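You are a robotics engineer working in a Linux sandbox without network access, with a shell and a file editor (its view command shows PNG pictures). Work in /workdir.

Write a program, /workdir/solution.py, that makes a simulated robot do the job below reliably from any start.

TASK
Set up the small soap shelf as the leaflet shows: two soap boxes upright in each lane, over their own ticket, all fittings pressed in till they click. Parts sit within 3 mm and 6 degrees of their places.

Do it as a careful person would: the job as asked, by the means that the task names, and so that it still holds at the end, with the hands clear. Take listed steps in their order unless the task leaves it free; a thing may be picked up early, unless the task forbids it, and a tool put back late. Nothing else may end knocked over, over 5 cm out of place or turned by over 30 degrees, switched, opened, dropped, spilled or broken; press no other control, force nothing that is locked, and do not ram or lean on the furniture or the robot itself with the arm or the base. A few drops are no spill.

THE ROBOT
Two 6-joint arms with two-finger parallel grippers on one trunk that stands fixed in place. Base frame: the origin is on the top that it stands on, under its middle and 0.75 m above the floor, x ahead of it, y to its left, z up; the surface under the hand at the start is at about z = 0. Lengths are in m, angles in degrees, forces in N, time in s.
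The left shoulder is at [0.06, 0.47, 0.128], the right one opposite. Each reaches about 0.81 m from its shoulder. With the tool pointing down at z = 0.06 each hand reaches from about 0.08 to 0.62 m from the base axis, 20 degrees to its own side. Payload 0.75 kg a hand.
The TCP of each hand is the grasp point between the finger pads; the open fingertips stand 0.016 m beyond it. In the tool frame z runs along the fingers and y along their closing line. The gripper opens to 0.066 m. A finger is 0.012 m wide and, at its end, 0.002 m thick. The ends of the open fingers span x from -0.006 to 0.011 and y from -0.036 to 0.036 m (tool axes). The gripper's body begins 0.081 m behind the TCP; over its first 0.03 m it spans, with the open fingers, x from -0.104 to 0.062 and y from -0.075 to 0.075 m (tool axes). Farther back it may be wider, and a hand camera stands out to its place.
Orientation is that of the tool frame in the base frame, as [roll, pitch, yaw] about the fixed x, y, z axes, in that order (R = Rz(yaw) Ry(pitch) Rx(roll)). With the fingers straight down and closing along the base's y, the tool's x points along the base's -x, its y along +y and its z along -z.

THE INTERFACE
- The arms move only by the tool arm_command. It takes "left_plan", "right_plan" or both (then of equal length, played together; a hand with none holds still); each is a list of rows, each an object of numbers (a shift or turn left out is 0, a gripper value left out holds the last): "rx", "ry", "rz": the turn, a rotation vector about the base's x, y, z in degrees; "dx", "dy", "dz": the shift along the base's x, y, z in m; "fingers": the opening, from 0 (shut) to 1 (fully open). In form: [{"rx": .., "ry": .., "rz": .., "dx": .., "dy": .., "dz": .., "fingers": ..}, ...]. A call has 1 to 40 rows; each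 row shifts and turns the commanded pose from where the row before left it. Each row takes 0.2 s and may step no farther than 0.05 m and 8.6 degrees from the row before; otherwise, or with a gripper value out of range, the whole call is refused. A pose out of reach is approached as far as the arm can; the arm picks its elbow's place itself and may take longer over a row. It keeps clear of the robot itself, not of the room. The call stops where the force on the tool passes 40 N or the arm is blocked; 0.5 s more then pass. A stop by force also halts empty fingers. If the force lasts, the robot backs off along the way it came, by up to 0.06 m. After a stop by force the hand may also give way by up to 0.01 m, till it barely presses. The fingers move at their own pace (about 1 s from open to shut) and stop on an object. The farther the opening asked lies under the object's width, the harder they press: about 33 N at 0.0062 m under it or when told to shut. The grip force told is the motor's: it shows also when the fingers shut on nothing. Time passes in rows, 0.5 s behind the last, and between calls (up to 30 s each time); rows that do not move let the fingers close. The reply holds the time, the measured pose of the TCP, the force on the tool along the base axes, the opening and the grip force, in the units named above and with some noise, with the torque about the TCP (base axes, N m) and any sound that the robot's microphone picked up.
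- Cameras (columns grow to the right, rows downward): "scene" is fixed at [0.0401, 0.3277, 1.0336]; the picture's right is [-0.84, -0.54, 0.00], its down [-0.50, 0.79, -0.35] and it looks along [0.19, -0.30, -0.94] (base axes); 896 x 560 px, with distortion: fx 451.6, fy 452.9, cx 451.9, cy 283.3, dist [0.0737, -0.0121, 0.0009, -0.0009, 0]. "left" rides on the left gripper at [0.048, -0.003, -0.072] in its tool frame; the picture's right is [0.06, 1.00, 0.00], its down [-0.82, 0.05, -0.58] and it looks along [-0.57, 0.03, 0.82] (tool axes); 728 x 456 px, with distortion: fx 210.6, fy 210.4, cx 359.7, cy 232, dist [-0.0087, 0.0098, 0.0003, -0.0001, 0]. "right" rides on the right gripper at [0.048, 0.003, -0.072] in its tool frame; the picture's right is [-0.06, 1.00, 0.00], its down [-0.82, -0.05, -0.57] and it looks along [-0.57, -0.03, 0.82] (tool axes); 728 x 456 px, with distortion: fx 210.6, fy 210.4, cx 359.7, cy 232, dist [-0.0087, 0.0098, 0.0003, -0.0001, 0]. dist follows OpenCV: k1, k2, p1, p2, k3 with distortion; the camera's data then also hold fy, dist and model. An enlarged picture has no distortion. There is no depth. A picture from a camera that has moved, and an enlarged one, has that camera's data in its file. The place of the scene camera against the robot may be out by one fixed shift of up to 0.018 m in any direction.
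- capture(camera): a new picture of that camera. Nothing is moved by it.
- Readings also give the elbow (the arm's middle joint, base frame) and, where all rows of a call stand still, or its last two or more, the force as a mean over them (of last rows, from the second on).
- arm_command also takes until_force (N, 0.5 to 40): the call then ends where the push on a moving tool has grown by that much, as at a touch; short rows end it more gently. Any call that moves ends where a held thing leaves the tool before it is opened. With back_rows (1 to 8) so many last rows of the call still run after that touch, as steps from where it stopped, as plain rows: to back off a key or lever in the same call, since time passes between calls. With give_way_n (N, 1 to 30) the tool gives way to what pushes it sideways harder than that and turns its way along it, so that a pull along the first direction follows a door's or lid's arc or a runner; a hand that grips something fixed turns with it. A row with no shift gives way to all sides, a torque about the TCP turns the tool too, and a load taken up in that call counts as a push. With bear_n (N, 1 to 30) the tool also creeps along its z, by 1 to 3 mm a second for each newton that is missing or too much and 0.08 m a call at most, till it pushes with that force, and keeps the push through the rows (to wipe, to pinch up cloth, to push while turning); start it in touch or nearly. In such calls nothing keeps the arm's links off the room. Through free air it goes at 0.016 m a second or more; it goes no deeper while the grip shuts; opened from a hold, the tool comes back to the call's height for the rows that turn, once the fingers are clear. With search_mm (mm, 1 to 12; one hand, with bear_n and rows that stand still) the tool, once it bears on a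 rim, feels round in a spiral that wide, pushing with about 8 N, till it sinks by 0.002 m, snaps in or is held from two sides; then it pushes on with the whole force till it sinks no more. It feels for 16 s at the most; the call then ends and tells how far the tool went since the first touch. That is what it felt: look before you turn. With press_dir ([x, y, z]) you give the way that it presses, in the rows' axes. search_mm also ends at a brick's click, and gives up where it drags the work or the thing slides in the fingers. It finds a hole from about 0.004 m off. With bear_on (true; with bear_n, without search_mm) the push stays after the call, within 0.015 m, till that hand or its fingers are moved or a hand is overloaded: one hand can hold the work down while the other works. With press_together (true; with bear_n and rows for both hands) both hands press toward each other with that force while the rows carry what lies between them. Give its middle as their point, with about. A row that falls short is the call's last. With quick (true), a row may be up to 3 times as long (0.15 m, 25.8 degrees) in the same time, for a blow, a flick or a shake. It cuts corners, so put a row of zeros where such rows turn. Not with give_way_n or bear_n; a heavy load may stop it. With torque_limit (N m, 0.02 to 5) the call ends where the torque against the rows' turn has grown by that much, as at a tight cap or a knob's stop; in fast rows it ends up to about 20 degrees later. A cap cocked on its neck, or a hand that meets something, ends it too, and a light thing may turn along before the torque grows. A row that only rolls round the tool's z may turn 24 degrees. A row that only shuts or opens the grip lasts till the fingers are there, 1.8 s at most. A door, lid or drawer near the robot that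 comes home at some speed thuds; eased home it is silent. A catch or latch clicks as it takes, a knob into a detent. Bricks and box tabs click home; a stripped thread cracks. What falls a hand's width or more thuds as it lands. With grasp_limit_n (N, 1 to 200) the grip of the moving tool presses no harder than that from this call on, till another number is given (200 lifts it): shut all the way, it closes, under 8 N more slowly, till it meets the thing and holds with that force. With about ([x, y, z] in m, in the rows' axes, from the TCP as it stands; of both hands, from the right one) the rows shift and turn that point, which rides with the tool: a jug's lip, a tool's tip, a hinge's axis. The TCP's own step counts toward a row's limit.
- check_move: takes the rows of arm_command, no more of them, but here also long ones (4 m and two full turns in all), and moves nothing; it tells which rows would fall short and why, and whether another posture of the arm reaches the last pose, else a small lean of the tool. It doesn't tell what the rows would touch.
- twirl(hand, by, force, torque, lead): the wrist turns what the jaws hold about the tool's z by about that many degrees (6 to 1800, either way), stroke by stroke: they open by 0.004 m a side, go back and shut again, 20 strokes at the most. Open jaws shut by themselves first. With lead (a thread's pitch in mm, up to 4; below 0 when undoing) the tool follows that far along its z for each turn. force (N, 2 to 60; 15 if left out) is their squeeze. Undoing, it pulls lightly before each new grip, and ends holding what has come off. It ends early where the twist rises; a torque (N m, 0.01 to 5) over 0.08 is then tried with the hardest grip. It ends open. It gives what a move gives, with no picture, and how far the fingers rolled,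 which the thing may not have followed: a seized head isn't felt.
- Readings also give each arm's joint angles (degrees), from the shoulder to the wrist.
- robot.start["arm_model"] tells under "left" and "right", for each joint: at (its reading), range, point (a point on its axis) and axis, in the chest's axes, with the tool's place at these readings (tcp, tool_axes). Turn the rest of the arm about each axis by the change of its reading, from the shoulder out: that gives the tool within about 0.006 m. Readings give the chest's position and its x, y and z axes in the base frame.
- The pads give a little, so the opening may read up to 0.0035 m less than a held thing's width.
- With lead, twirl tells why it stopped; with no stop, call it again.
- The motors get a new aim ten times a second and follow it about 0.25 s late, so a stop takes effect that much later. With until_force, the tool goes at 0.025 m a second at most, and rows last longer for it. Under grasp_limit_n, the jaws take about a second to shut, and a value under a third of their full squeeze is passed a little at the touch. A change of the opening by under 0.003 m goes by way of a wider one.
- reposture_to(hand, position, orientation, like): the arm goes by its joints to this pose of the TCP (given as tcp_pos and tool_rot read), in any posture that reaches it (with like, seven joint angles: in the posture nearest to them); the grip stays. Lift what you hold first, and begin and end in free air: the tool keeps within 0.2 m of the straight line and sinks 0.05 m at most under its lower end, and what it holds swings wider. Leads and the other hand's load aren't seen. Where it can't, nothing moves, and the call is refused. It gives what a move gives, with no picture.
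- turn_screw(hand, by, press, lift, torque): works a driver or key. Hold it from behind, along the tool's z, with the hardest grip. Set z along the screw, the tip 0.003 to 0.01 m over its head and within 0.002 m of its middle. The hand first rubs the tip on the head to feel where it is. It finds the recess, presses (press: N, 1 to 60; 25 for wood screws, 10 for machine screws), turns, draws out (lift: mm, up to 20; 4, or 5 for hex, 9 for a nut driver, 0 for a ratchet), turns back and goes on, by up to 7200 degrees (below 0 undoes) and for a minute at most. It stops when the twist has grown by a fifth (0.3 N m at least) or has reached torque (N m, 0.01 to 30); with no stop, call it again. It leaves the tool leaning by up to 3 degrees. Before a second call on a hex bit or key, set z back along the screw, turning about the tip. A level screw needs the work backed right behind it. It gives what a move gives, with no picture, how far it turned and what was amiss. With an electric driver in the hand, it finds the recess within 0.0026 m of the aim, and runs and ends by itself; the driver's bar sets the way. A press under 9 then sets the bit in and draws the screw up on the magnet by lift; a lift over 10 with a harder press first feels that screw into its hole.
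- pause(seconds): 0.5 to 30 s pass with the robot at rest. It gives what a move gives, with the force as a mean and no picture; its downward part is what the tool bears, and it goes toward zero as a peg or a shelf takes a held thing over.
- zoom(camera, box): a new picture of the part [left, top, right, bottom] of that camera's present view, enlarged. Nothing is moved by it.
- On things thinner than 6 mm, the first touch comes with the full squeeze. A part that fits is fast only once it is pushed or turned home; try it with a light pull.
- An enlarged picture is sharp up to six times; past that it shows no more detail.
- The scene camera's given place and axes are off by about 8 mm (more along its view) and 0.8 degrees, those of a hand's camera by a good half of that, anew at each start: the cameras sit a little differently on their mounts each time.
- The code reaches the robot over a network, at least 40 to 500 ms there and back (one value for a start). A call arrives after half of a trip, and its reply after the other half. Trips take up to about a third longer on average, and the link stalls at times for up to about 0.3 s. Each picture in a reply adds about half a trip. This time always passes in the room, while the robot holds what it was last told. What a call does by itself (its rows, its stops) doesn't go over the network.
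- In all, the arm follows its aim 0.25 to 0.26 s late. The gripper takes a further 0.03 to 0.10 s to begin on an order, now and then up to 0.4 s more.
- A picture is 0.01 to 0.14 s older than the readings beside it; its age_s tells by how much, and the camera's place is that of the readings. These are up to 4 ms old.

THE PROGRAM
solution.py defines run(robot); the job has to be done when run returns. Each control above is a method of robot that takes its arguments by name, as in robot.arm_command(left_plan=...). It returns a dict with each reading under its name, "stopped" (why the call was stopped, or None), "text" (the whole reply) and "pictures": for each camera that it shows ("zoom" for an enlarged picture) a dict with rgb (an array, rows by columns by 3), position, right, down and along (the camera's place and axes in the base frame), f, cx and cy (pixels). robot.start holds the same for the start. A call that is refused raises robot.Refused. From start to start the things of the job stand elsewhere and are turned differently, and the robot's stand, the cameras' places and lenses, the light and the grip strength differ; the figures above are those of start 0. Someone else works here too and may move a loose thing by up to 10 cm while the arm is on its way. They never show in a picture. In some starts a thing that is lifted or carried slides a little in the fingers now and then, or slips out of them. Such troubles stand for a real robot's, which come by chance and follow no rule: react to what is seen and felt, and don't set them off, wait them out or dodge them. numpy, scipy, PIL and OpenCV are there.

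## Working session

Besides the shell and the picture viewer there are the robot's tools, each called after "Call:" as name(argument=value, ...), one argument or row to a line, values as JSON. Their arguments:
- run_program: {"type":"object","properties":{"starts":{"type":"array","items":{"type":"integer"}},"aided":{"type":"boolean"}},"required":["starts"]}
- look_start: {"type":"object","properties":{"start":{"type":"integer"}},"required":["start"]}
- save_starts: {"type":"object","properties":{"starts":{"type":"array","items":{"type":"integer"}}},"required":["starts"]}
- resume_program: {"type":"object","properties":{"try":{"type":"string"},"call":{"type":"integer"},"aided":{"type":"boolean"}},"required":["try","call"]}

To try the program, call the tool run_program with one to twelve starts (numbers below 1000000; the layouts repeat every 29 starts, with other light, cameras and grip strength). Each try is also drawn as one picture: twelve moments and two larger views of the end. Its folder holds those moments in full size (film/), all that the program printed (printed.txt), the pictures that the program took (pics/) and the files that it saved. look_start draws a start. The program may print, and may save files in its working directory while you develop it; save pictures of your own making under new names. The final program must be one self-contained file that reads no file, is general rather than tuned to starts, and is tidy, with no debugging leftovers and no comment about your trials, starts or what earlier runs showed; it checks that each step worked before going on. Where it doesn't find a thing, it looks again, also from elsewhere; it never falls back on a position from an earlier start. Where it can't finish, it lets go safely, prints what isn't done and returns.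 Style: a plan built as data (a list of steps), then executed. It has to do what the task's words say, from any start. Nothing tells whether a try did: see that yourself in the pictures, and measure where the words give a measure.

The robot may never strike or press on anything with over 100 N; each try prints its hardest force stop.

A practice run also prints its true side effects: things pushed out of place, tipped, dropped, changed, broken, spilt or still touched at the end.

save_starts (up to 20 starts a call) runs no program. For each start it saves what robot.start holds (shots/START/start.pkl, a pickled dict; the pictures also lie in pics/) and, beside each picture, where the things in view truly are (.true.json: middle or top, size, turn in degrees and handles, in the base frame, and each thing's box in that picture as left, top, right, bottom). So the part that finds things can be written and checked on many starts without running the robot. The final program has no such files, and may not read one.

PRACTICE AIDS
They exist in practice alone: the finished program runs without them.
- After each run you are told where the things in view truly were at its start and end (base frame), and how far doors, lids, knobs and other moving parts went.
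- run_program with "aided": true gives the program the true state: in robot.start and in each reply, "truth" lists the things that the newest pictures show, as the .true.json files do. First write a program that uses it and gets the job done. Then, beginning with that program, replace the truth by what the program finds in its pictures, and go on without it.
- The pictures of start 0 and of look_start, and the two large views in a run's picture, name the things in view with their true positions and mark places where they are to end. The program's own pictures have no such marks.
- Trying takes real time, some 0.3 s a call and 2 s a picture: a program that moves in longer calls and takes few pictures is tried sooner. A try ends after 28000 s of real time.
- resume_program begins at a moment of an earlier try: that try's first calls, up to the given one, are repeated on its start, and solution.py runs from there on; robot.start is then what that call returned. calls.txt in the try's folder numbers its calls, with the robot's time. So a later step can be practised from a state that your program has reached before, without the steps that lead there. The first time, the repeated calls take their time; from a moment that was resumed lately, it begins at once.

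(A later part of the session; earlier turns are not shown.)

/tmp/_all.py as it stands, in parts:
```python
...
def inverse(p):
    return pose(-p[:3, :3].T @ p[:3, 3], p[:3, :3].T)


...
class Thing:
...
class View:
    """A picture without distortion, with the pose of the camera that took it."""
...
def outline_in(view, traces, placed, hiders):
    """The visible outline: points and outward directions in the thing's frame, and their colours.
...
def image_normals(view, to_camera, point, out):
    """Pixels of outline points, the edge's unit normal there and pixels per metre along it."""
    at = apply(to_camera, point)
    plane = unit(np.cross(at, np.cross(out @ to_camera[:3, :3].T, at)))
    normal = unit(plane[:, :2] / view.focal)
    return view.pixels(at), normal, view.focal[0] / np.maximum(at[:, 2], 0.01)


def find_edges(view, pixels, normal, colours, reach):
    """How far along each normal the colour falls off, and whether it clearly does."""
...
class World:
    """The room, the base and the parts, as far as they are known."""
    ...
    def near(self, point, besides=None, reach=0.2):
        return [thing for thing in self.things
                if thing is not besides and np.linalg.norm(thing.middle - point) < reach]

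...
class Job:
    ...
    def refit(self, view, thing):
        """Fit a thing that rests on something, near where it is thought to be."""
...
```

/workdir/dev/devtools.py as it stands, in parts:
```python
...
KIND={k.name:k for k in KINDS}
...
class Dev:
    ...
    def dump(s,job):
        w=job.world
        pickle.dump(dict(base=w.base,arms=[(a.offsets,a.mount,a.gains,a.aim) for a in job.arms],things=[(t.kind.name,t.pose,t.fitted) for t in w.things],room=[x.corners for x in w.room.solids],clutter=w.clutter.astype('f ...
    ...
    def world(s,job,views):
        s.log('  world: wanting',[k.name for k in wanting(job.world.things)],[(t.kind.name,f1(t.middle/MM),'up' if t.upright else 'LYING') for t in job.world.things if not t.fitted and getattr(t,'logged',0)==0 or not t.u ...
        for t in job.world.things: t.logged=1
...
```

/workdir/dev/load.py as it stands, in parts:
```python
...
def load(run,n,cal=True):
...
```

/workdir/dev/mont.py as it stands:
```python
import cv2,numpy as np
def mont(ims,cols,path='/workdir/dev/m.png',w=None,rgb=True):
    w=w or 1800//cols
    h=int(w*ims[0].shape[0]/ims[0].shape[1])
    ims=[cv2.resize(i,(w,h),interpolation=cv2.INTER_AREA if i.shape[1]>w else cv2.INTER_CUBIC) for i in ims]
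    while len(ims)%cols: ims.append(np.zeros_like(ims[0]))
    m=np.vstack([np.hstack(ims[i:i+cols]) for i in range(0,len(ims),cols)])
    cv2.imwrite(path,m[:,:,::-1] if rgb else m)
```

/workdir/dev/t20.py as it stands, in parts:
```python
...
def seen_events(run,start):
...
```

```bash
cd /workdir/runs; sed -n 296,335p 018_start7/log.txt | cut -c1-230; echo; sed -n 342,392p 018_start5/log.txt | cut -c1-230
```

```text
    at [-0.5 0.0 0.3] [0.1 0.2 -0.0] F [-0.2 1.5 2.9] 
    at [-0.4 0.2 -0.2] [-0.0 0.2 -0.0] F [0.1 1.6 2.0] 
  gripped 2.9 of 4 F 33.3
  held 0.98 59 [-0.3 0.7 -0.2 0.4 0.1 -0.7] open 2.9 | true-mine [0.1 -1.0 0.6] yaw 0.1 tilt 8 vs 7.8
  base 0.84 88 [-0.5 2.5 -0.4 0.4 0.1 -0.1]
    at [0.1 0.8 -0.3] [-0.1 0.2 0.2] F [-11.4 -2.0 -1.5] 
    at [0.0 1.1 1.5] [-0.1 -0.2 -0.1] F [14.2 3.7 1.7] 
    at [0.4 0.7 6.7] [0.1 -0.5 -0.1] F [12.1 1.8 4.2] 
    at [0.2 -2.8 7.8] [-0.4 -0.6 0.0] F [-10.8 -1.7 -2.2] 
    at [-0.5 -5.1 6.5] [-1.0 -0.3 0.2] F [3.1 1.7 3.7] 
    at [-0.2 -4.9 6.1] [-1.6 -0.6 0.2] F [-6.4 1.5 7.1] 
    at [-0.3 -4.9 5.9] [-2.0 -0.7 0.4] F [2.0 4.6 14.7] 
    at [-0.4 -4.8 5.7] [-2.5 -0.8 0.5] F [1.2 5.3 17.7] 
    at [-0.7 -4.6 5.4] [-2.9 -0.9 0.7] F [3.4 5.8 21.3] 
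    at [-0.7 -4.2 4.7] [-3.1 -1.0 0.7] F [-4.4 5.1 19.6] 
  TROUBLE at call 532: the back stop does not click; open 2.9 tips [238.1 -85.5 54.8]
  held 0.98 56 [0.3 -1.7 0.0 -2.1 -0.3 0.1] open 2.9 | true-mine [1.0 -1.5 -0.0] yaw -0.2 tilt 1 vs 2.1
    at [-0.9 -0.4 0.1] [0.1 -0.1 -0.2] F [0.5 0.6 2.3] 
    at [0.6 0.3 0.0] [0.0 -0.0 0.2] F [1.5 -0.2 2.2] 
    at [0.5 0.3 -0.2] [0.0 -0.0 0.2] F [0.5 2.2 8.0] 
    at [0.5 0.3 -0.3] [0.0 -0.0 0.2] F [0.8 0.6 13.1] 
    at [0.5 0.3 -0.5] [0.1 -0.1 0.2] F [-1.3 0.3 12.4] 
#25 call 543 t=1130 the back stop at 84, 44.4 mm on the base left final from [180.0 260.0 28.0] tips (0, 9, 37) slant 10/10
  seen 1.00 172 [0.2 -1.1 -0.5 -0.4 0.1 0.3] | true-mine [0.9 -1.1 0.5] yaw 0.4 tilt 0 vs 0.4
    at [0.5 0.2 0.5] [0.0 -0.1 -0.2] F [1.0 0.2 2.1] 
    at [0.2 -0.0 -0.0] [0.1 0.1 0.1] F [1.0 0.4 2.4] 
    at [0.4 0.4 0.5] [0.1 0.1 0.1] F [1.4 0.4 2.0] 
  gripped 2.9 of 4 F 33.3
  held 0.81 48 [-0.1 0.6 -0.1 0.4 -0.1 -0.8] open 2.9 | true-mine [0.2 -0.7 1.4] yaw 0.0 tilt 9 vs 8.0
  base 0.83 88 [-0.5 2.7 -0.4 0.5 0.1 -0.1]
    at [1.5 1.1 0.6] [-0.1 -0.2 -0.2] F [-12.2 -1.9 -2.8] 
    at [-2.4 -0.5 -8.0] [-0.1 1.2 -0.2] F [7.2 1.4 1.7] 
    at [1.9 -0.2 7.0] [0.1 -0.5 0.3] F [-11.3 -2.3 -2.4] 
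    at [-0.7 -0.7 -2.3] [0.1 0.7 -0.2] F [-10.0 -1.8 -2.2] 
    at [1.5 -0.9 3.1] [-0.2 -0.2 -0.2] F [12.3 2.4 0.7] 
    at [-0.0 0.3 0.6] [0.2 -0.1 0.3] F [14.7 1.6 1.1] 
    at [0.4 0.9 6.3] [0.3 -0.7 -0.2] F [12.6 1.0 3.1] 
    at [-0.4 -2.8 2.7] [-0.7 -0.5 -0.1] F [0.6 1.3 -1.6] 
    at [-1.0 -2.4 4.1] [-1.2 -0.4 0.1] F [-10.1 0.7 -2.3] 
    at [-1.2 -2.1 1.8] [-1.8 -0.5 -0.1] F [-8.5 1.7 0.8] 

#21 call 515 t=794 the lavender ticket at -84, -64.7 mm on the base left RELAY to [180.0 -60.0 0.0] from [505.6 22.1 15.5] tips (-15, 0, 5) slant 10/10
  seen 0.83 107 [-1.5 -0.6 -0.2 0.1 0.1 -1.4] | true-mine [1.0 0.1 0.7] yaw 0.1 tilt 0 vs 0.2
    at [1.3 0.1 1.1] [0.2 -0.2 -0.0] F [-4.3 -3.9 -0.1] 
    at [-1.6 -1.6 -7.7] [-0.5 0.6 -0.0] F [4.8 4.4 1.5] 
    at [-0.0 0.8 5.6] [-0.1 -0.1 0.3] F [-2.1 -2.5 0.6] 
    at [-1.3 -0.5 -3.7] [-0.4 0.2 -0.1] F [4.8 4.3 1.4] 
    at [1.4 1.5 7.1] [0.2 -0.4 0.1] F [-9.6 -9.0 -0.8] 
  TROUBLE at call 524: something is in the way of the hand; open 32.1 tips [491.9 27.2 20.9]
  world: wanting [] []
#22 call 535 t=952 the lavender ticket at -84, -64.7 mm on the base left RELAY to [180.0 -60.0 0.0] from [504.0 22.1 15.3] tips (-15, 0, 5) slant 10/10
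  seen 0.86 111 [0.1 0.1 -0.2 0.1 0.1 -0.0] | true-mine [0.9 0.1 0.9] yaw 0.2 tilt 0 vs 0.3
    at [0.3 -0.0 2.5] [0.3 -0.2 0.1] F [-9.3 -8.8 -1.6] 
    at [-0.2 0.3 -0.8] [0.1 -0.0 -0.0] F [2.6 2.2 2.6] 
    at [0.9 0.7 1.6] [0.3 -0.2 -0.1] F [2.5 2.1 2.6] 
  gripped 15.1 of 16 F 33.3
  held 0.81 62 [-0.4 0.1 -1.0 0.7 1.0 0.2] open 15.1 | true-mine [0.3 1.4 2.1] yaw -0.4 tilt 0 vs 1.4
    at [-0.7 1.4 0.4] [0.0 0.1 0.3] F [2.4 0.1 2.5] 
    at [-0.7 -0.1 1.2] [-0.0 -0.1 -0.2] F [2.0 1.0 2.1] 
    at [0.1 -0.8 -1.9] [-0.3 0.1 -0.1] F [0.6 -0.5 4.3] 
    at [0.5 -0.9 -2.3] [-0.1 -0.1 -0.0] F [2.8 -0.1 10.2] 
    at [0.4 -0.8 -2.4] [0.0 -0.1 -0.0] F [1.9 0.9 9.8] 
#23 call 552 t=1001 the lavender ticket at -84, -64.7 mm on the base left final from [180.0 -60.0 15.5] tips (0, 1, 12) slant 0/0
  seen 0.50 61 [1.8 -1.5 -0.1 0.3 -0.1 -0.5] | true-mine [-0.5 2.9 0.6] yaw 0.3 tilt 0 vs 0.3
  TROUBLE at call 554: the lavender ticket is not where it was; open 65.9 tips [181.2 -62.6 57.2]
  world: wanting [] [('lavender ticket', '[178.9 -61.4 15.5]', 'up')]
#24 call 564 t=1032 the lavender ticket at -84, -64.7 mm on the base left final from [178.9 -61.4 15.5] tips (0, 1, 12) slant 0/0
  seen 0.42 51 [0.2 -0.5 -0.0 0.2 -0.1 -6.9] | true-mine [-0.8 2.1 0.5] yaw 3.7 tilt 0 vs 0.2
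  TROUBLE at call 566: the lavender ticket is not where it was; open 65.9 tips [179.3 -62.9 58.0]
  world: wanting [] [('lavender ticket', '[179.9 -61.4 15.5]', 'up')]
#25 call 576 t=1064 the lavender ticket at -84, -64.7 mm on the base left final from [179.9 -61.4 15.5] tips (0, 1, 12) slant 0/0
  seen 0.48 58 [0.8 -2.1 -0.0 0.1 -0.1 -3.3] | true-mine [-0.8 2.9 0.5] yaw 0.1 tilt 0 vs 0.2
  TROUBLE at call 578: the lavender ticket is not where it was; open 65.9 tips [182.0 -61.9 55.7]
  world: wanting [] [('lavender ticket', '[180.0 -62.6 15.5]', 'up')]
#26 call 588 t=1097 the lavender ticket at -84, -64.7 mm on the base left final from [180.0 -62.6 15.5] tips (0, 1, 12) slant 0/0
  seen 0.67 82 [-0.8 -2.3 -0.5 0.5 -0.1 -3.2] | true-mine [-0.3 2.6 1.0] yaw -0.1 tilt 0 vs 0.5
    at [0.6 -0.6 0.6] [0.0 -0.0 -0.1] F [-7.6 -0.7 0.3] 
    at [3.8 -0.2 4.4] [0.2 -0.5 -0.2] F [1.4 -0.2 1.9] 
    at [2.9 0.5 1.4] [0.1 -0.2 -0.0] F [1.6 -0.5 1.0] 
    at [-0.6 -0.2 -0.5] [-0.2 0.5 0.1] F [-3.5 -0.5 -0.3] 
    at [-0.2 0.1 -1.0] [0.0 0.1 0.1] F [2.7 0.5 2.9] 
  gripped 52.8 of 54 F 32.6
  held 1.00 52 [-0.0 -0.2 -0.7 -0.2 0.1 -0.1] open 52.8 | true-mine [0.7 2.1 -0.2] yaw -0.3 tilt 1 vs 0.2
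  base 0.96 235 [-0.2 -0.8 -0.4 -0.1 -0.0 -0.0]
    at [-0.6 0.3 0.2] [-0.0 -0.1 0.0] F [1.3 1.3 3.2] 
    at [-0.1 -0.3 0.7] [0.1 -0.2 -0.1] F [2.0 1.1 2.6] 
    at [-0.8 -1.1 4.3] [0.3 0.1 -0.1] F [-2.7 -1.0 10.8] 
    at [-0.7 -1.1 1.9] [0.5 -0.1 -0.2] F [2.0 2.4 10.0] 
    >> call 605 arm_command  : snap
    at [-0.8 -1.2 0.4] [0.4 0.0 -0.1] F [-1.7 -0.1 13.5] 
    at [-0.8 -1.2 0.4] [0.4 0.0 -0.1] F [3.2 3.0 13.1] 
#27 call 608 t=914 the olive ticket at 0, -64.7 mm on the base right RELAY to [140.0 -60.0 0.0] from [478.2 -185.7 15.5] tips (15, 0, 5) slant 0/0
```

```bash
cd /workdir/dev; cat rec1.py; cat t15.py; cat t21.py; cat t16.py; cat load.py w.py
```

```text
from load import *
import sys
def recs(p):
    f=open(p,'rb'); out=[]
    while True:
        try: out.append(pickle.load(f))
        except EOFError: return out
def replay(run,start):
    st=pickle.load(open(f'/workdir/shots/{start}/start.pkl','rb'))
    return st,recs(run+'/rec.pkl')
if __name__=='__main__':
    st,R=replay('/workdir/runs/013_start3',3)
    arms=[Arm(Fake(st),s) for s in('left','right')]
    a=arms[1]
    for n,k,kw,r,aims,dt in R:
        if k!='arm_command' or 'right_plan' not in kw: continue
        q0=a.read.copy(); aim0,slack0=aims[1]
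        T=a.forward(aim0)
        for row in kw['right_plan']:
            T=pose(T[:3,3]+[row.get(x,0) for x in('dx','dy','dz')],cv2.Rodrigues(np.array([row.get(x,0.) for x in('rx','ry','rz')])*DEG)[0]@T[:3,:3])
        aim1=a.backward(T); a.note(r)
        print(n,len(kw['right_plan']),'daim',(aim1-aim0)/DEG,'dread',(a.read-q0)/DEG,'aim-read',(aim1-a.read)/DEG,'F',r['right_force'],'z %.1f'%(r['right_tcp_pos'][2]*1e3))
from rec1 import *
run=sys.argv[1]; lo,hi=int(sys.argv[2]),int(sys.argv[3])
for n,k,kw,r,aims,dt in recs(run+'/rec.pkl'):
    if lo<=n<=hi:
        if k!='arm_command': print(n,k); continue
        side='left' if 'left_plan' in kw else 'right'; rows=kw[side+'_plan']
        d=np.array([[row.get(x,0) for x in('dx','dy','dz','rx','ry','rz')] for row in rows]).sum(0)*[1e3,1e3,1e3,1,1,1]
        print(n,side,len(rows),d,[row['fingers'] for row in rows if 'fingers' in row],'tcp',np.array(r[side+'_tcp_pos'])*1e3,'F',r[side+'_force'],'open %.1f'%(r[side+'_gripper_width']*1e3),'t',r['t'])
from t16 import *
import os
D={r:trace(r,int(r.split('start')[1])) for r in sorted(glob.glob('/workdir/runs/01[78]_start*'))}; pickle.dump(D,open('/tmp/tr.pkl','wb'))
from rec1 import *
def trace(run,start):
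    st=pickle.load(open(f'/workdir/shots/{start}/start.pkl','rb'))
    arms={s:Arm(Fake(st),s) for s in('left','right')}; cmd={s:None for s in arms}; out=[]
    for n,k,kw,r,aims,dt in recs(run+'/rec.pkl'):
        if k!='arm_command': continue
        side='left' if 'left_plan' in kw else 'right'; a=arms[side]
        if cmd[side] is None: cmd[side]=a.forward(a.aim)
        T=cmd[side]; path=[a.backward(T)]; q0=a.read.copy(); op0=a.opening
        for row in kw[side+'_plan']:
            T=pose(T[:3,3]+[row.get(x,0) for x in('dx','dy','dz')],cv2.Rodrigues(np.array([row.get(x,0.) for x in('rx','ry','rz')])*DEG)[0]@T[:3,:3]); path.append(a.backward(T))
        a.note(r); cmd[side]=a.forward(a.read) if r['stopped'] else T
        out.append(dict(n=n,side=side,q0=q0,q1=a.read.copy(),path=np.array(path),F=a.force,M=np.array(r[side+'_moment']),J=a.jacobian(a.read),op=a.opening,grip=r[side+'_grip_force'],stopped=r['stopped'],mine=aims[side=='right'][0],z=r[side+'_tcp_pos'][2]))
    return out
if __name__=='__main__':
    D={s:trace(f'/workdir/runs/017_start{s}',s) for s in(0,1,2,4)}; pickle.dump(D,open('/tmp/tr.pkl','wb'))
    for s,lo,hi in((2,205,214),(1,510,517),(1,566,572)):
        for d in D[s]:
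            if lo<=d['n']<=hi: print(d['n'],'q',d['q1'][1:3]/DEG,'daim',(d['path'][-1]-d['path'][0])/DEG,'dq',(d['q1']-d['q0'])/DEG,'aim-q',(d['path'][-1]-d['q1'])[:3]/DEG,'tau',(d['J'].T@np.r_[d['F'],d['M']])[:3],'band',[np.round(x[1]/DEG,2) for x in(dead_band(d['q1'])[0]-d['q1'],dead_band(d['q1'])[1])])
from core import *
import json,os
from PIL import Image
class Fake:
    def __init__(s,start): s.start=start
def pic(path):
    d=json.load(open(path+'.json')); d['rgb']=np.array(Image.open(path+'.png').convert('RGB')); return d
def load(run,n,cal=True):
    st=pickle.load(open(f'/workdir/shots/{n}/start.pkl','rb'))
    arms=[Arm(Fake(st),s) for s in('left','right')]
    base=None
    if cal:
        base,c=pickle.load(open(run+'/cal.pkl','rb'))[:2]
        for a,cc in zip(arms,c): a.offsets,a.mount,a.gains=cc
    views=[]
    for f in sorted(glob.glob(run+'/pics/*.json')):
        b=os.path.basename(f)[:-5]
        if b.startswith('000') or 'scene' in b or 'true' in b: continue
        a=arms[0] if 'left' in b else arms[1]
        v=View(pic(f[:-5]),a.gains if a.gains is not None else (1,1,1)); v.read=a.backward(v.pose@inverse(a.given_mount)); v.arm=a; v.opening=66; v.name=b; a.locate(v); views.append(v)
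    return arms,base,views
def truth(n):
    out={}
    for c in('scene','left','right'):
        d=json.load(open(f'/workdir/shots/{n}/pics/000_{c}.true.json'))
        for t in d['things']: out[(t['name'],tuple(t['centre']))]=t
    return list(out.values())
from rec1 import *
from devtools import *
def state(path,start):
    st=pickle.load(open(f'/workdir/shots/{start}/start.pkl','rb'))
    class F: 
        Refused=Exception
        def __init__(s): s.start=st
    import os; cwd=os.getcwd(); os.chdir('/tmp'); job=restore(F(),os.path.join(cwd,path),0); os.chdir(cwd); return job
def why(W,arm,q,op,ign=None):
    tool=arm.forward(q); o=[]
    for nm,shape in(('fingers',fingers(op)),*((f'body{i}',Shape([b],5*MM)) for i,b in enumerate(BODY))):
      for (n,b),m in zip(list(zip(('room','stand','base'),W.fixed))+[(t.kind.name,t.body) for t in W.things if t is not ign],[10,8,1]+[1 if t.fitted else 4 for t in W.things if t is not ign]):
        g=gap((shape,tool),b)
        if g<(m+2)*MM: o.append((nm,n,round(g/MM)))
    elbow,corner=arm.elbow(q); wrist = tool[:3, 3] - tool[:3, 2] * HAND
    l1=np.linspace(arm.shoulder, elbow, 10); l2=np.linspace(elbow, wrist + unit(elbow - wrist) * 0.105, 8)
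    for n,g in(('upper',gripper(op).nearest(apply(inverse(tool),l1),.1)-.025),('fore',gripper(op).nearest(apply(inverse(tool),l2),.1)-.025),('elbow',W.room.nearest(np.r_[l1,l2,[corner]],.1)-.045),('clutter',gripper(op).nearest(apply(inverse(tool),W.clutter),.1)-.006),('table',apply(tool,gripper(op).corners)[:,2].min()-.002)):
        if g<.002: o.append((n,round(g/MM)))
    return o
def explain(W,opts,k=8):
    for o in sorted(opts,key=lambda o:o.strain)[:k]: print('  ',o.arm.side,o.hold.grip.tips,round(o.strain,1),round(o.cost,1),slant(o.way[-1]@o.hold.tool),[why(W,o.arm,o.arm.backward(w@o.hold.tool),o.opening,o.thing) for w in (o.way[-1],o.way[0])])
```

View /workdir/runs/018_start7/v13a.jpg

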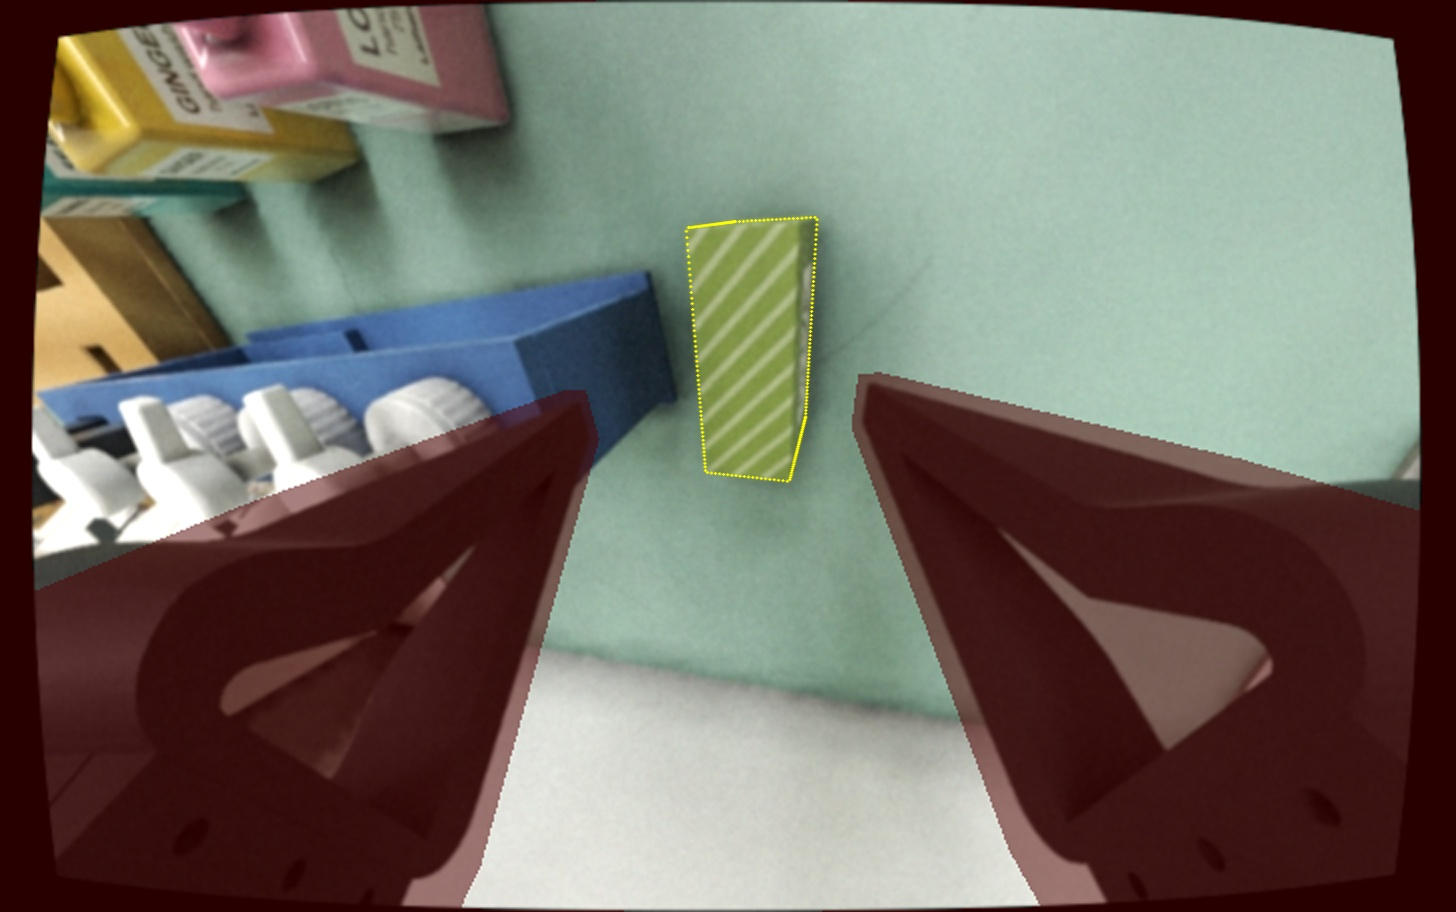

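```bash
cd /workdir/runs/018_start7; ls film; sed -n 312,318p calls.txt | cut -c1-250; cat printed.txt | tail -30; cd ../../dev; python3 t15.py ../runs/018_start7 308 316;  python3 t15.py ../runs/018_start7 433 442
```

```text
00_0s.png
01_43s.png
02_85s.png
03_139s.png
04_234s.png
05_322s.png
06_404s.png
07_564s.png
08_828s.png
09_1031s.png
10_1210s.png
11_1357s.png
312 583.6 s arm_command
313 584.5 s arm_command
314 585.7 s arm_command
315 586.5 s arm_command
316 588.0 s arm_command
317 590.4 s arm_command
318 596.3 s arm_command
At the olive box at 0, 13.5 mm on the base: the fingers did not close on the olive box.
At the olive box at 0, 13.5 mm on the base: the fingers did not close on the olive box.
At the olive box at 0, 13.5 mm on the base: the fingers did not close on the olive box.
At the olive box at 0, 13.5 mm on the base: the fingers did not close on the olive box.
At the olive box at 0, 13.5 mm on the base: the fingers did not close on the olive box.
At the olive box at 0, 13.5 mm on the base: the fingers did not close on the olive box.
At the olive box at 0, 13.5 mm on the base: the fingers did not close on the olive box.
At the back stop at 84, 44.4 mm on the base: the back stop does not click.
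20 of 20 parts are in place.
cpu 221
308 right 23 [ 304.75 -487.17  -33.83  -31.67   -5.9  -100.99] [1.0] tcp [ 509.3 -401.7   97.7] F [2.4, 0.8, 1.6] open 66.0 t 580.0
309 capture
310 right 2 [ 2.39 -0.6   3.95 -0.1  -0.43 -0.68] [0.8181818181818182] tcp [ 508.9 -402.7   96.4] F [-4.8, -0.9, -1.3] open 53.9 t 581.2
311 right 3 [ -2.    -0.64 -24.16  -0.16   0.39   0.13] [] tcp [ 509.5 -402.9   78.7] F [1.7, 0.8, 2.5] open 53.9 t 582.4
312 right 3 [  0.17  -0.01 -16.13  -0.08   0.21  -0.03] [] tcp [ 509.8 -403.    62.6] F [2.0, 0.6, 1.9] open 53.9 t 583.6
313 right 2 [-0.03 -0.15 -9.48 -0.09  0.15 -0.06] [] tcp [ 508.8 -403.9   52.5] F [1.6, 0.5, 2.2] open 53.9 t 584.5
314 right 1 [0. 0. 0. 0. 0. 0.] [0.0] tcp [ 508.9 -404.4   51.2] F [-1.1, 0.9, 6.1] open 33.0 t 585.7
315 right 1 [-0.06 -0.02  0.01  0.    0.03  0.05] [] tcp [ 508.9 -404.4   51.2] F [-1.5, 0.6, 6.0] open 33.0 t 586.5
316 right 1 [0. 0. 0. 0. 0. 0.] [0.8181818181818182] tcp [ 508.9 -404.1   51.3] F [-2.2, 0.2, -1.0] open 53.9 t 588.0
433 capture
434 right 40 [-31.11 133.95 -47.62 -46.6  -14.6  308.23] [1.0] tcp [ 476.7 -417.6  153. ] F [1.2, 0.3, 2.0] open 66.0 t 928.6
435 right 8 [  5.98  13.82 -58.67  -9.82  -1.4   21.78] [] tcp [ 482.9 -403.9   94.2] F [1.6, -0.2, 2.3] open 66.0 t 930.8
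436 capture
437 right 2 [ 4.95  1.36  6.75  0.05 -0.69 -0.3 ] [0.696969696969697] tcp [ 484.3 -402.8   95.6] F [-4.0, -1.0, -0.4] open 46.0 t 932.0
438 right 4 [ -3.77  -0.78 -27.37  -0.13   0.67   0.08] [] tcp [ 484.2 -403.2   73.3] F [1.0, 0.7, 2.5] open 46.0 t 933.4
439 right 2 [  0.05   0.06 -14.51   0.    -0.12   0.08] [] tcp [ 484.2 -403.    59. ] F [1.3, 0.4, 2.7] open 46.0 t 934.3
440 right 2 [ 0.05 -0.07 -8.95 -0.   -0.12  0.01] [] tcp [ 484.7 -402.2   50. ] F [0.9, 0.5, 2.1] open 46.0 t 935.3
441 right 1 [0. 0. 0. 0. 0. 0.] [0.0] tcp [ 484.5 -402.1   49.7] F [-0.5, -0.2, 3.2] open 29.3 t 936.5
442 right 9 [ 3.64  0.83 61.96  0.5  -1.93 -0.06] [] tcp [ 483.5 -402.6   93.5] F [0.5, -1.3, -5.2] open 29.3 t 938.9
```

View /workdir/runs/018_start7/film.png

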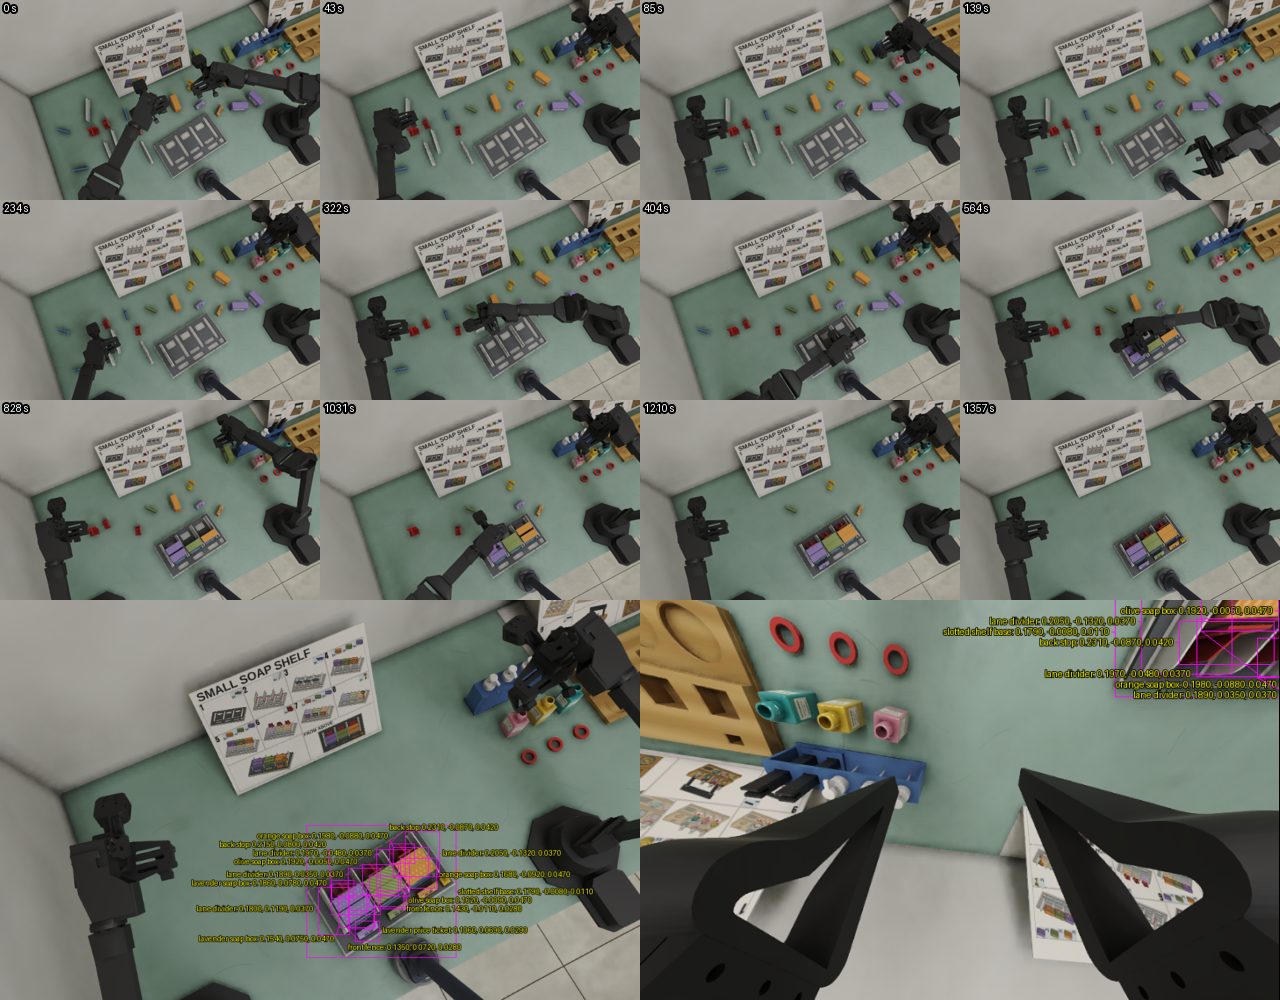

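```bash
cd /workdir/dev; cat mm.py; python3 mm.py 2 '../runs/018_start5/v2[3456]a.jpg'
```

```text
import sys,glob,cv2,numpy as np
from mont import mont
fs=[f for p in sys.argv[2:] for f in sorted(glob.glob(p))]
cols=int(sys.argv[1]); W=1700//cols; H=int(W*.66); ims=[]
for f in fs:
    i=cv2.imread(f); s=min(W/i.shape[1],H/i.shape[0]); i=cv2.resize(i,None,fx=s,fy=s,interpolation=cv2.INTER_AREA)
    c=np.zeros((H,W,3),'u1'); c[:i.shape[0],:i.shape[1]]=i[:H,:W]; cv2.putText(c,f.split('/')[-1][:-4],(4,16),0,.55,(0,255,255),1,cv2.LINE_AA); ims.append(c)
mont(ims,cols,w=W,rgb=False)
```

View /workdir/dev/m.png

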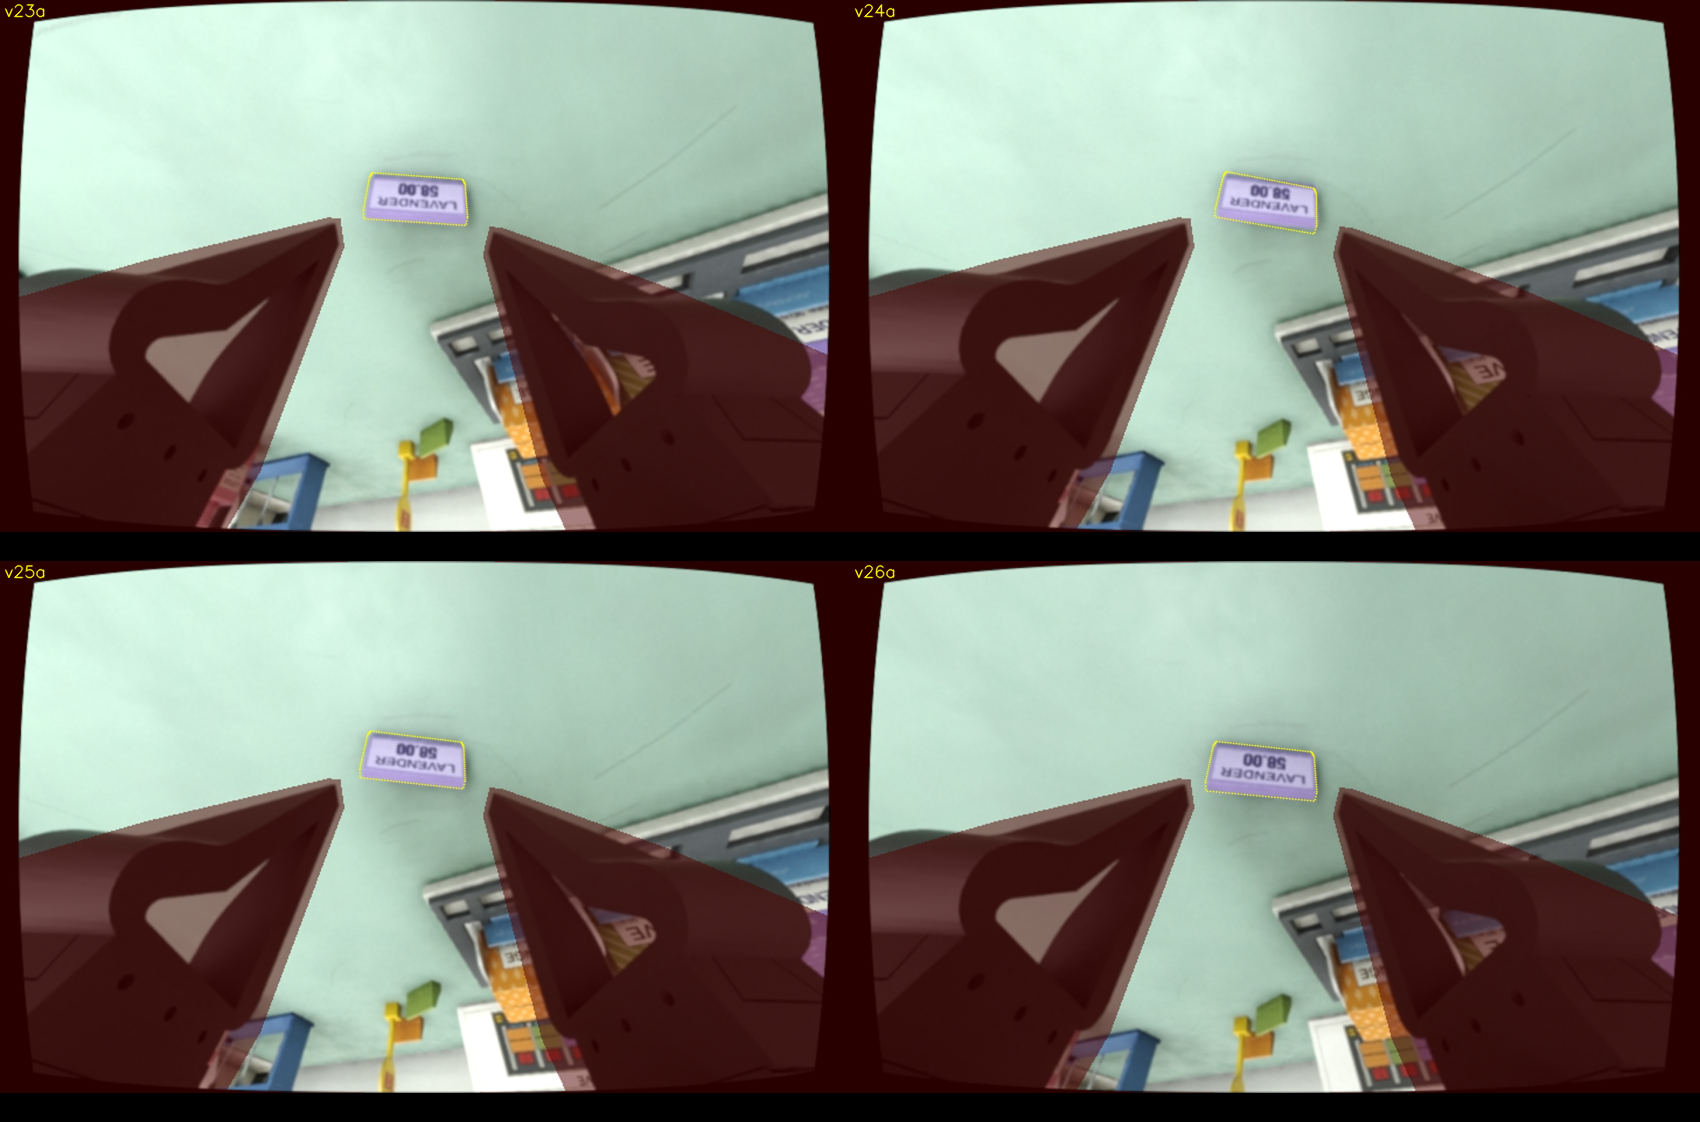

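```bash
cd /workdir/dev; cat t20.py; cat t18.py; grep -n "def draw" -A22 core.py; cat core.py | head -12; ls ../runs/018_start5/pics | tail -8; sed -n 552,556p ../runs/018_start5/calls.txt
```

```text
from w import *
import re,os
def seen_events(run,start):
    R=recs(run+'/rec.pkl'); caps=[(n,kw['camera'],r) for n,k,kw,r,_,_ in R if k=='capture']
    files=sorted(f[:-5] for f in glob.glob(run+'/pics/*.json') if 'true' not in f and not os.path.basename(f).startswith('000'))
    assert len(files)==len(caps),(len(files),len(caps))
    for m in re.finditer(r'#\d+ call (\d+) t=\d+ the (.*) at .* from \[(.*?)\]',open(run+'/log.txt').read()):
        n=int(m[1]); job=state(f'{run}/state{n}.pkl',start); at=np.array(m[3].split(),float)*MM
        th=min(job.world.things,key=lambda t:np.linalg.norm(t.middle-at))
        i=[c[0]>n for c in caps].index(True); a=job.arms[caps[i][1]=='right']
        v=View(pic(files[i]),a.gains); v.read=a.backward(v.pose@inverse(a.given_mount)); v.arm=a; v.opening=66; a.locate(v)
        yield job,th,v
if __name__=='__main__':
    out={}
    shapes={'box':[Shape([block(both(38-s),both(15-s),(0,52-s),r)]) for s,r in((0,0),(0,1),(0,2),(.25,0),(.25,1),(.5,0))]}
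    for s in(0,1,2,4):
        for job,th,v in seen_events(f'../runs/017_start{s}',s):
            k=th.kind.name.split()[-1]; row=[]
            for sh in shapes.get(k,[th.kind.shape]):
                t=Thing(Kind('x',th.kind.colour,1,sh,[],True),th.pose); job.world.things.remove(th); f=job.refit(v,t); job.world.things.append(th); row+=[(f.pose[2,3]-th.pose[2,3])/MM,f.support]
            if row[1]>.6: out.setdefault(k,[]).append(row)
    for k,v in out.items(): print(k,len(v),np.mean(v,0),np.std(v,0)[::2])
from devtools import *
import glob
def held(f):
    d=pickle.load(open(f,'rb')); v=View.__new__(View); v.rgb=cv2.imdecode(d['rgb'],1).astype('f4'); v.focal,v.centre=d['focal'],d['centre']; v.size=np.array(v.rgb.shape[1::-1]); v.pose=d['cam']; v.tool=d['tool']; v.maps={}; v.masks={}
    v.empty=np.unpackbits(d['empty'])[:v.size.prod()].reshape(v.size[::-1])>0; v.blind=v.empty|(v.paint([(fingers(round(d['opening']),1.5),v.tool)])>0); d['view']=v; d['f']=f[13:]; d['K']=KIND[d['kind']]
    return d
def fit(d,sh,tu,reaches=(3,2,1.2,.8)):
    p=d['pose']; prior=spread(np.array(sh)*MM,np.array(tu)*DEG,p[:3,:3],apply(inverse(p),TIPS))
    return fit_edges(d['view'],d['K'].traces,d['tool']@p,prior,(),reaches)
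if __name__=='__main__':
    H=[held(f) for f in sorted(glob.glob('/workdir/runs/017_*/held*.pkl'))]
    out={}
    for d in H:
        a=fit(d,(4,.7,4),(1.5,8,1.5)); b=fit(d,(1,.7,.7),(1.5,2,1.5))
        T0=d['tool']@d['pose']; m=d['K'].shape.middle
        e=lambda F:(apply(F.pose,m)-apply(T0,m))@d['tool'][:3,:3]/MM
        out.setdefault(d['kind'].split()[-1],[]).append(np.r_[e(a),a.support,e(b),b.support])
    for k,v in out.items():
        v=np.array(v); print(k,len(v),'median',np.median(v,0),'mad',1.48*np.median(abs(v-np.median(v,0)),0))
    ims=[]
    for k in('fence','ticket','stop','flag'):
        for d in [d for d in H if k in d['kind']][1:12:5][:2]:
            a=fit(d,(4,.7,4),(1.5,8,1.5)); im=draw(d['view'],d['K'].traces,a.pose,k=3); c=np.int32(d['view'].project(apply(a.pose,d['K'].shape.middle))*3); c=np.clip(c,(240,240),np.array(im.shape[1::-1])-240); ims.append(im[c[1]-240:c[1]+240,c[0]-200:c[0]+200,::-1])
    ims+=[ims[0]*0]*(8-len(ims)); cv2.imwrite('m.png',np.vstack([np.hstack(ims[:4]),np.hstack(ims[4:])]))
6:def draw(view,traces,placed,hiders=(),img=None,col=(255,255,0),k=2,gain=1.3):
7-    if img is None:
8-        img=np.clip(view.rgb*gain,0,255).astype('u1'); img[view.blind]=img[view.blind]//2+np.uint8([40,0,0]); img=cv2.resize(img,None,fx=k,fy=k,interpolation=cv2.INTER_CUBIC)
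9-    p,o,c=outline_in(view,traces,placed,hiders)
10-    for u in view.project(apply(placed,p)):
11-        cv2.circle(img,tuple(np.int32(((u+.5)*k-.5)*16)),14,col,-1,cv2.LINE_AA,4)
12-    return img
import glob,pickle,sys
_src=''.join(open(f).read()+'\n\n' for f in sorted(glob.glob('/workdir/src/[a-z]_*.py')))
open('/tmp/_all.py','w').write(_src)
exec(compile(_src,'/tmp/_all.py','exec'))
np.set_printoptions(precision=2,suppress=True,linewidth=200)
def draw(view,traces,placed,hiders=(),img=None,col=(255,255,0),k=2,gain=1.3):
    if img is None:
        img=np.clip(view.rgb*gain,0,255).astype('u1'); img[view.blind]=img[view.blind]//2+np.uint8([40,0,0]); img=cv2.resize(img,None,fx=k,fy=k,interpolation=cv2.INTER_CUBIC)
    p,o,c=outline_in(view,traces,placed,hiders)
    for u in view.project(apply(placed,p)):
        cv2.circle(img,tuple(np.int32(((u+.5)*k-.5)*16)),14,col,-1,cv2.LINE_AA,4)
    return img
777_right.json
777_right.png
792_right.json
792_right.png
794_right.json
794_right.png
796_right.json
796_right.png
552 1000.8 s arm_command
553 1006.4 s arm_command
554 1006.5 s capture
555 1007.4 s arm_command
556 1008.2 s arm_command
```

```bash
cd /workdir/dev; cat > t22.py <<'E'
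from t20 import *
# cache of 'seen' events, with crops
out=[]
for run in sorted(glob.glob('../runs/01[78]_start*')):
    s=int(run.split('start')[1])
    try:
        for i,(job,th,v) in enumerate(seen_events(run,s)):
            out.append(dict(run=run[8:],i=i+1,kind=th.kind.name,pose=th.pose,others=[(t.kind.name,t.pose) for t in job.world.near(th.middle,th)],rgb=cv2.imencode('.png',np.uint16(np.clip(v.rgb*64,0,65535)))[1],focal=v.focal,centre=v.centre,cam=v.pose,tool=v.tool,blind=np.packbits(v.blind)))
    except Exception as e: print(run,repr(e))
pickle.dump(out,open('seen.pkl','wb')); print(len(out))
E
python3 t22.py
cat > t23.py <<'E'
from devtools import *
def seen(d):
    v=View.__new__(View); v.rgb=cv2.imdecode(d['rgb'],-1).astype('f4')/64; v.focal,v.centre=d['focal'],d['centre']; v.size=np.array(v.rgb.shape[1::-1]); v.pose=d['cam']; v.tool=d['tool']; v.maps={}; v.masks={}
    v.blind=v.empty=np.unpackbits(d['blind'])[:v.size.prod()].reshape(v.size[::-1])>0
    job=Job.__new__(Job); job.world=World(); th=Thing(KIND[d['kind']],d['pose']); job.world.things=[th]+[Thing(KIND[k],p) for k,p in d['others']]
    return job,th,v
def zoom(v,traces,placed,colour,hiders=(),size=560):
    p,o,c=outline_in(v,traces,placed,hiders); px,n,sc=image_normals(v,inverse(v.pose)@placed,p,o); off,clear=find_edges(v,px,n,c,2.)
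    mid=np.int32((px.min(0)+px.max(0))/2); h=int(np.ptp(px,axis=0).max()/2)+8; k=size/(2*h); M=np.array([[k,0,-(mid[0]-h)*k],[0,k,-(mid[1]-h)*k]])
    a=cv2.warpAffine(np.uint8(np.clip(v.rgb,0,255)),M,(size,size),flags=cv2.INTER_CUBIC); m=v.map(colour); b=cv2.warpAffine(np.uint8(np.clip((m if colour in HUES else m-np.median(m)+.3)*255,0,255)),M,(size,size)); b=np.dstack([b]*3)
    for im in(a,b):
        for u,nn,f,cl in zip(px,n,off,clear):
            cv2.circle(im,tuple(np.int32((M@np.r_[u,1])*16)),20,(255,255,0),-1,cv2.LINE_AA,4)
            cv2.circle(im,tuple(np.int32((M@np.r_[u+nn*f,1])*16)),24,(0,160,255) if cl else (255,0,0),-1,cv2.LINE_AA,4)
    return np.vstack([a,b])[:,:,::-1]
if __name__=='__main__':
    S=pickle.load(open('seen.pkl','rb')); res=[]
    for d in S:
        job,th,v=seen(d); f=job.refit(v,th); res.append((f.support,d,f))
    by={}
    for s,d,f in res: by.setdefault(d['kind'],[]).append(s)
    for k,x in by.items(): print(k,len(x),np.percentile(x,[0,10,50]))
    res.sort(key=lambda r:r[0]); ims=[]
    for s,d,f in res[:14]: print(round(s,2),d['run'],d['i'],d['kind'])
    for s,d,f in [res[int(i)] for i in sys.argv[1:]]:
        job,th,v=seen(d); ims.append(zoom(v,th.kind.traces,f.pose,th.kind.colour))
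    if ims: cv2.imwrite('m.png',np.hstack(ims))
E
python3 t23.py 1 3 4
```

```text
212
divider 37 [0.96 0.97 0.99]
front fence 27 [0.18 0.75 0.9 ]
lavender box 25 [0.03 0.87 0.96]
olive box 25 [0.72 0.74 0.86]
orange box 18 [0.   0.82 0.99]
back stop 35 [0.77 0.87 0.98]
lavender ticket 14 [0.   0.43 0.76]
olive ticket 14 [0.7  0.73 0.82]
orange ticket 9 [0.77 0.9  1.  ]
flag 8 [0.83 0.85 0.92]
0.0 017_start4 12 orange box
0.0 018_start3 19 lavender ticket
0.03 017_start1 12 lavender box
0.18 017_start0 6 front fence
0.41 018_start5 24 lavender ticket
0.49 018_start5 25 lavender ticket
0.5 018_start5 23 lavender ticket
0.61 017_start4 23 lavender ticket
0.67 018_start5 26 lavender ticket
0.7 017_start2 20 olive ticket
0.72 018_start6 8 front fence
0.72 017_start4 17 olive box
0.73 018_start6 26 olive ticket
0.73 017_start1 20 lavender ticket
```

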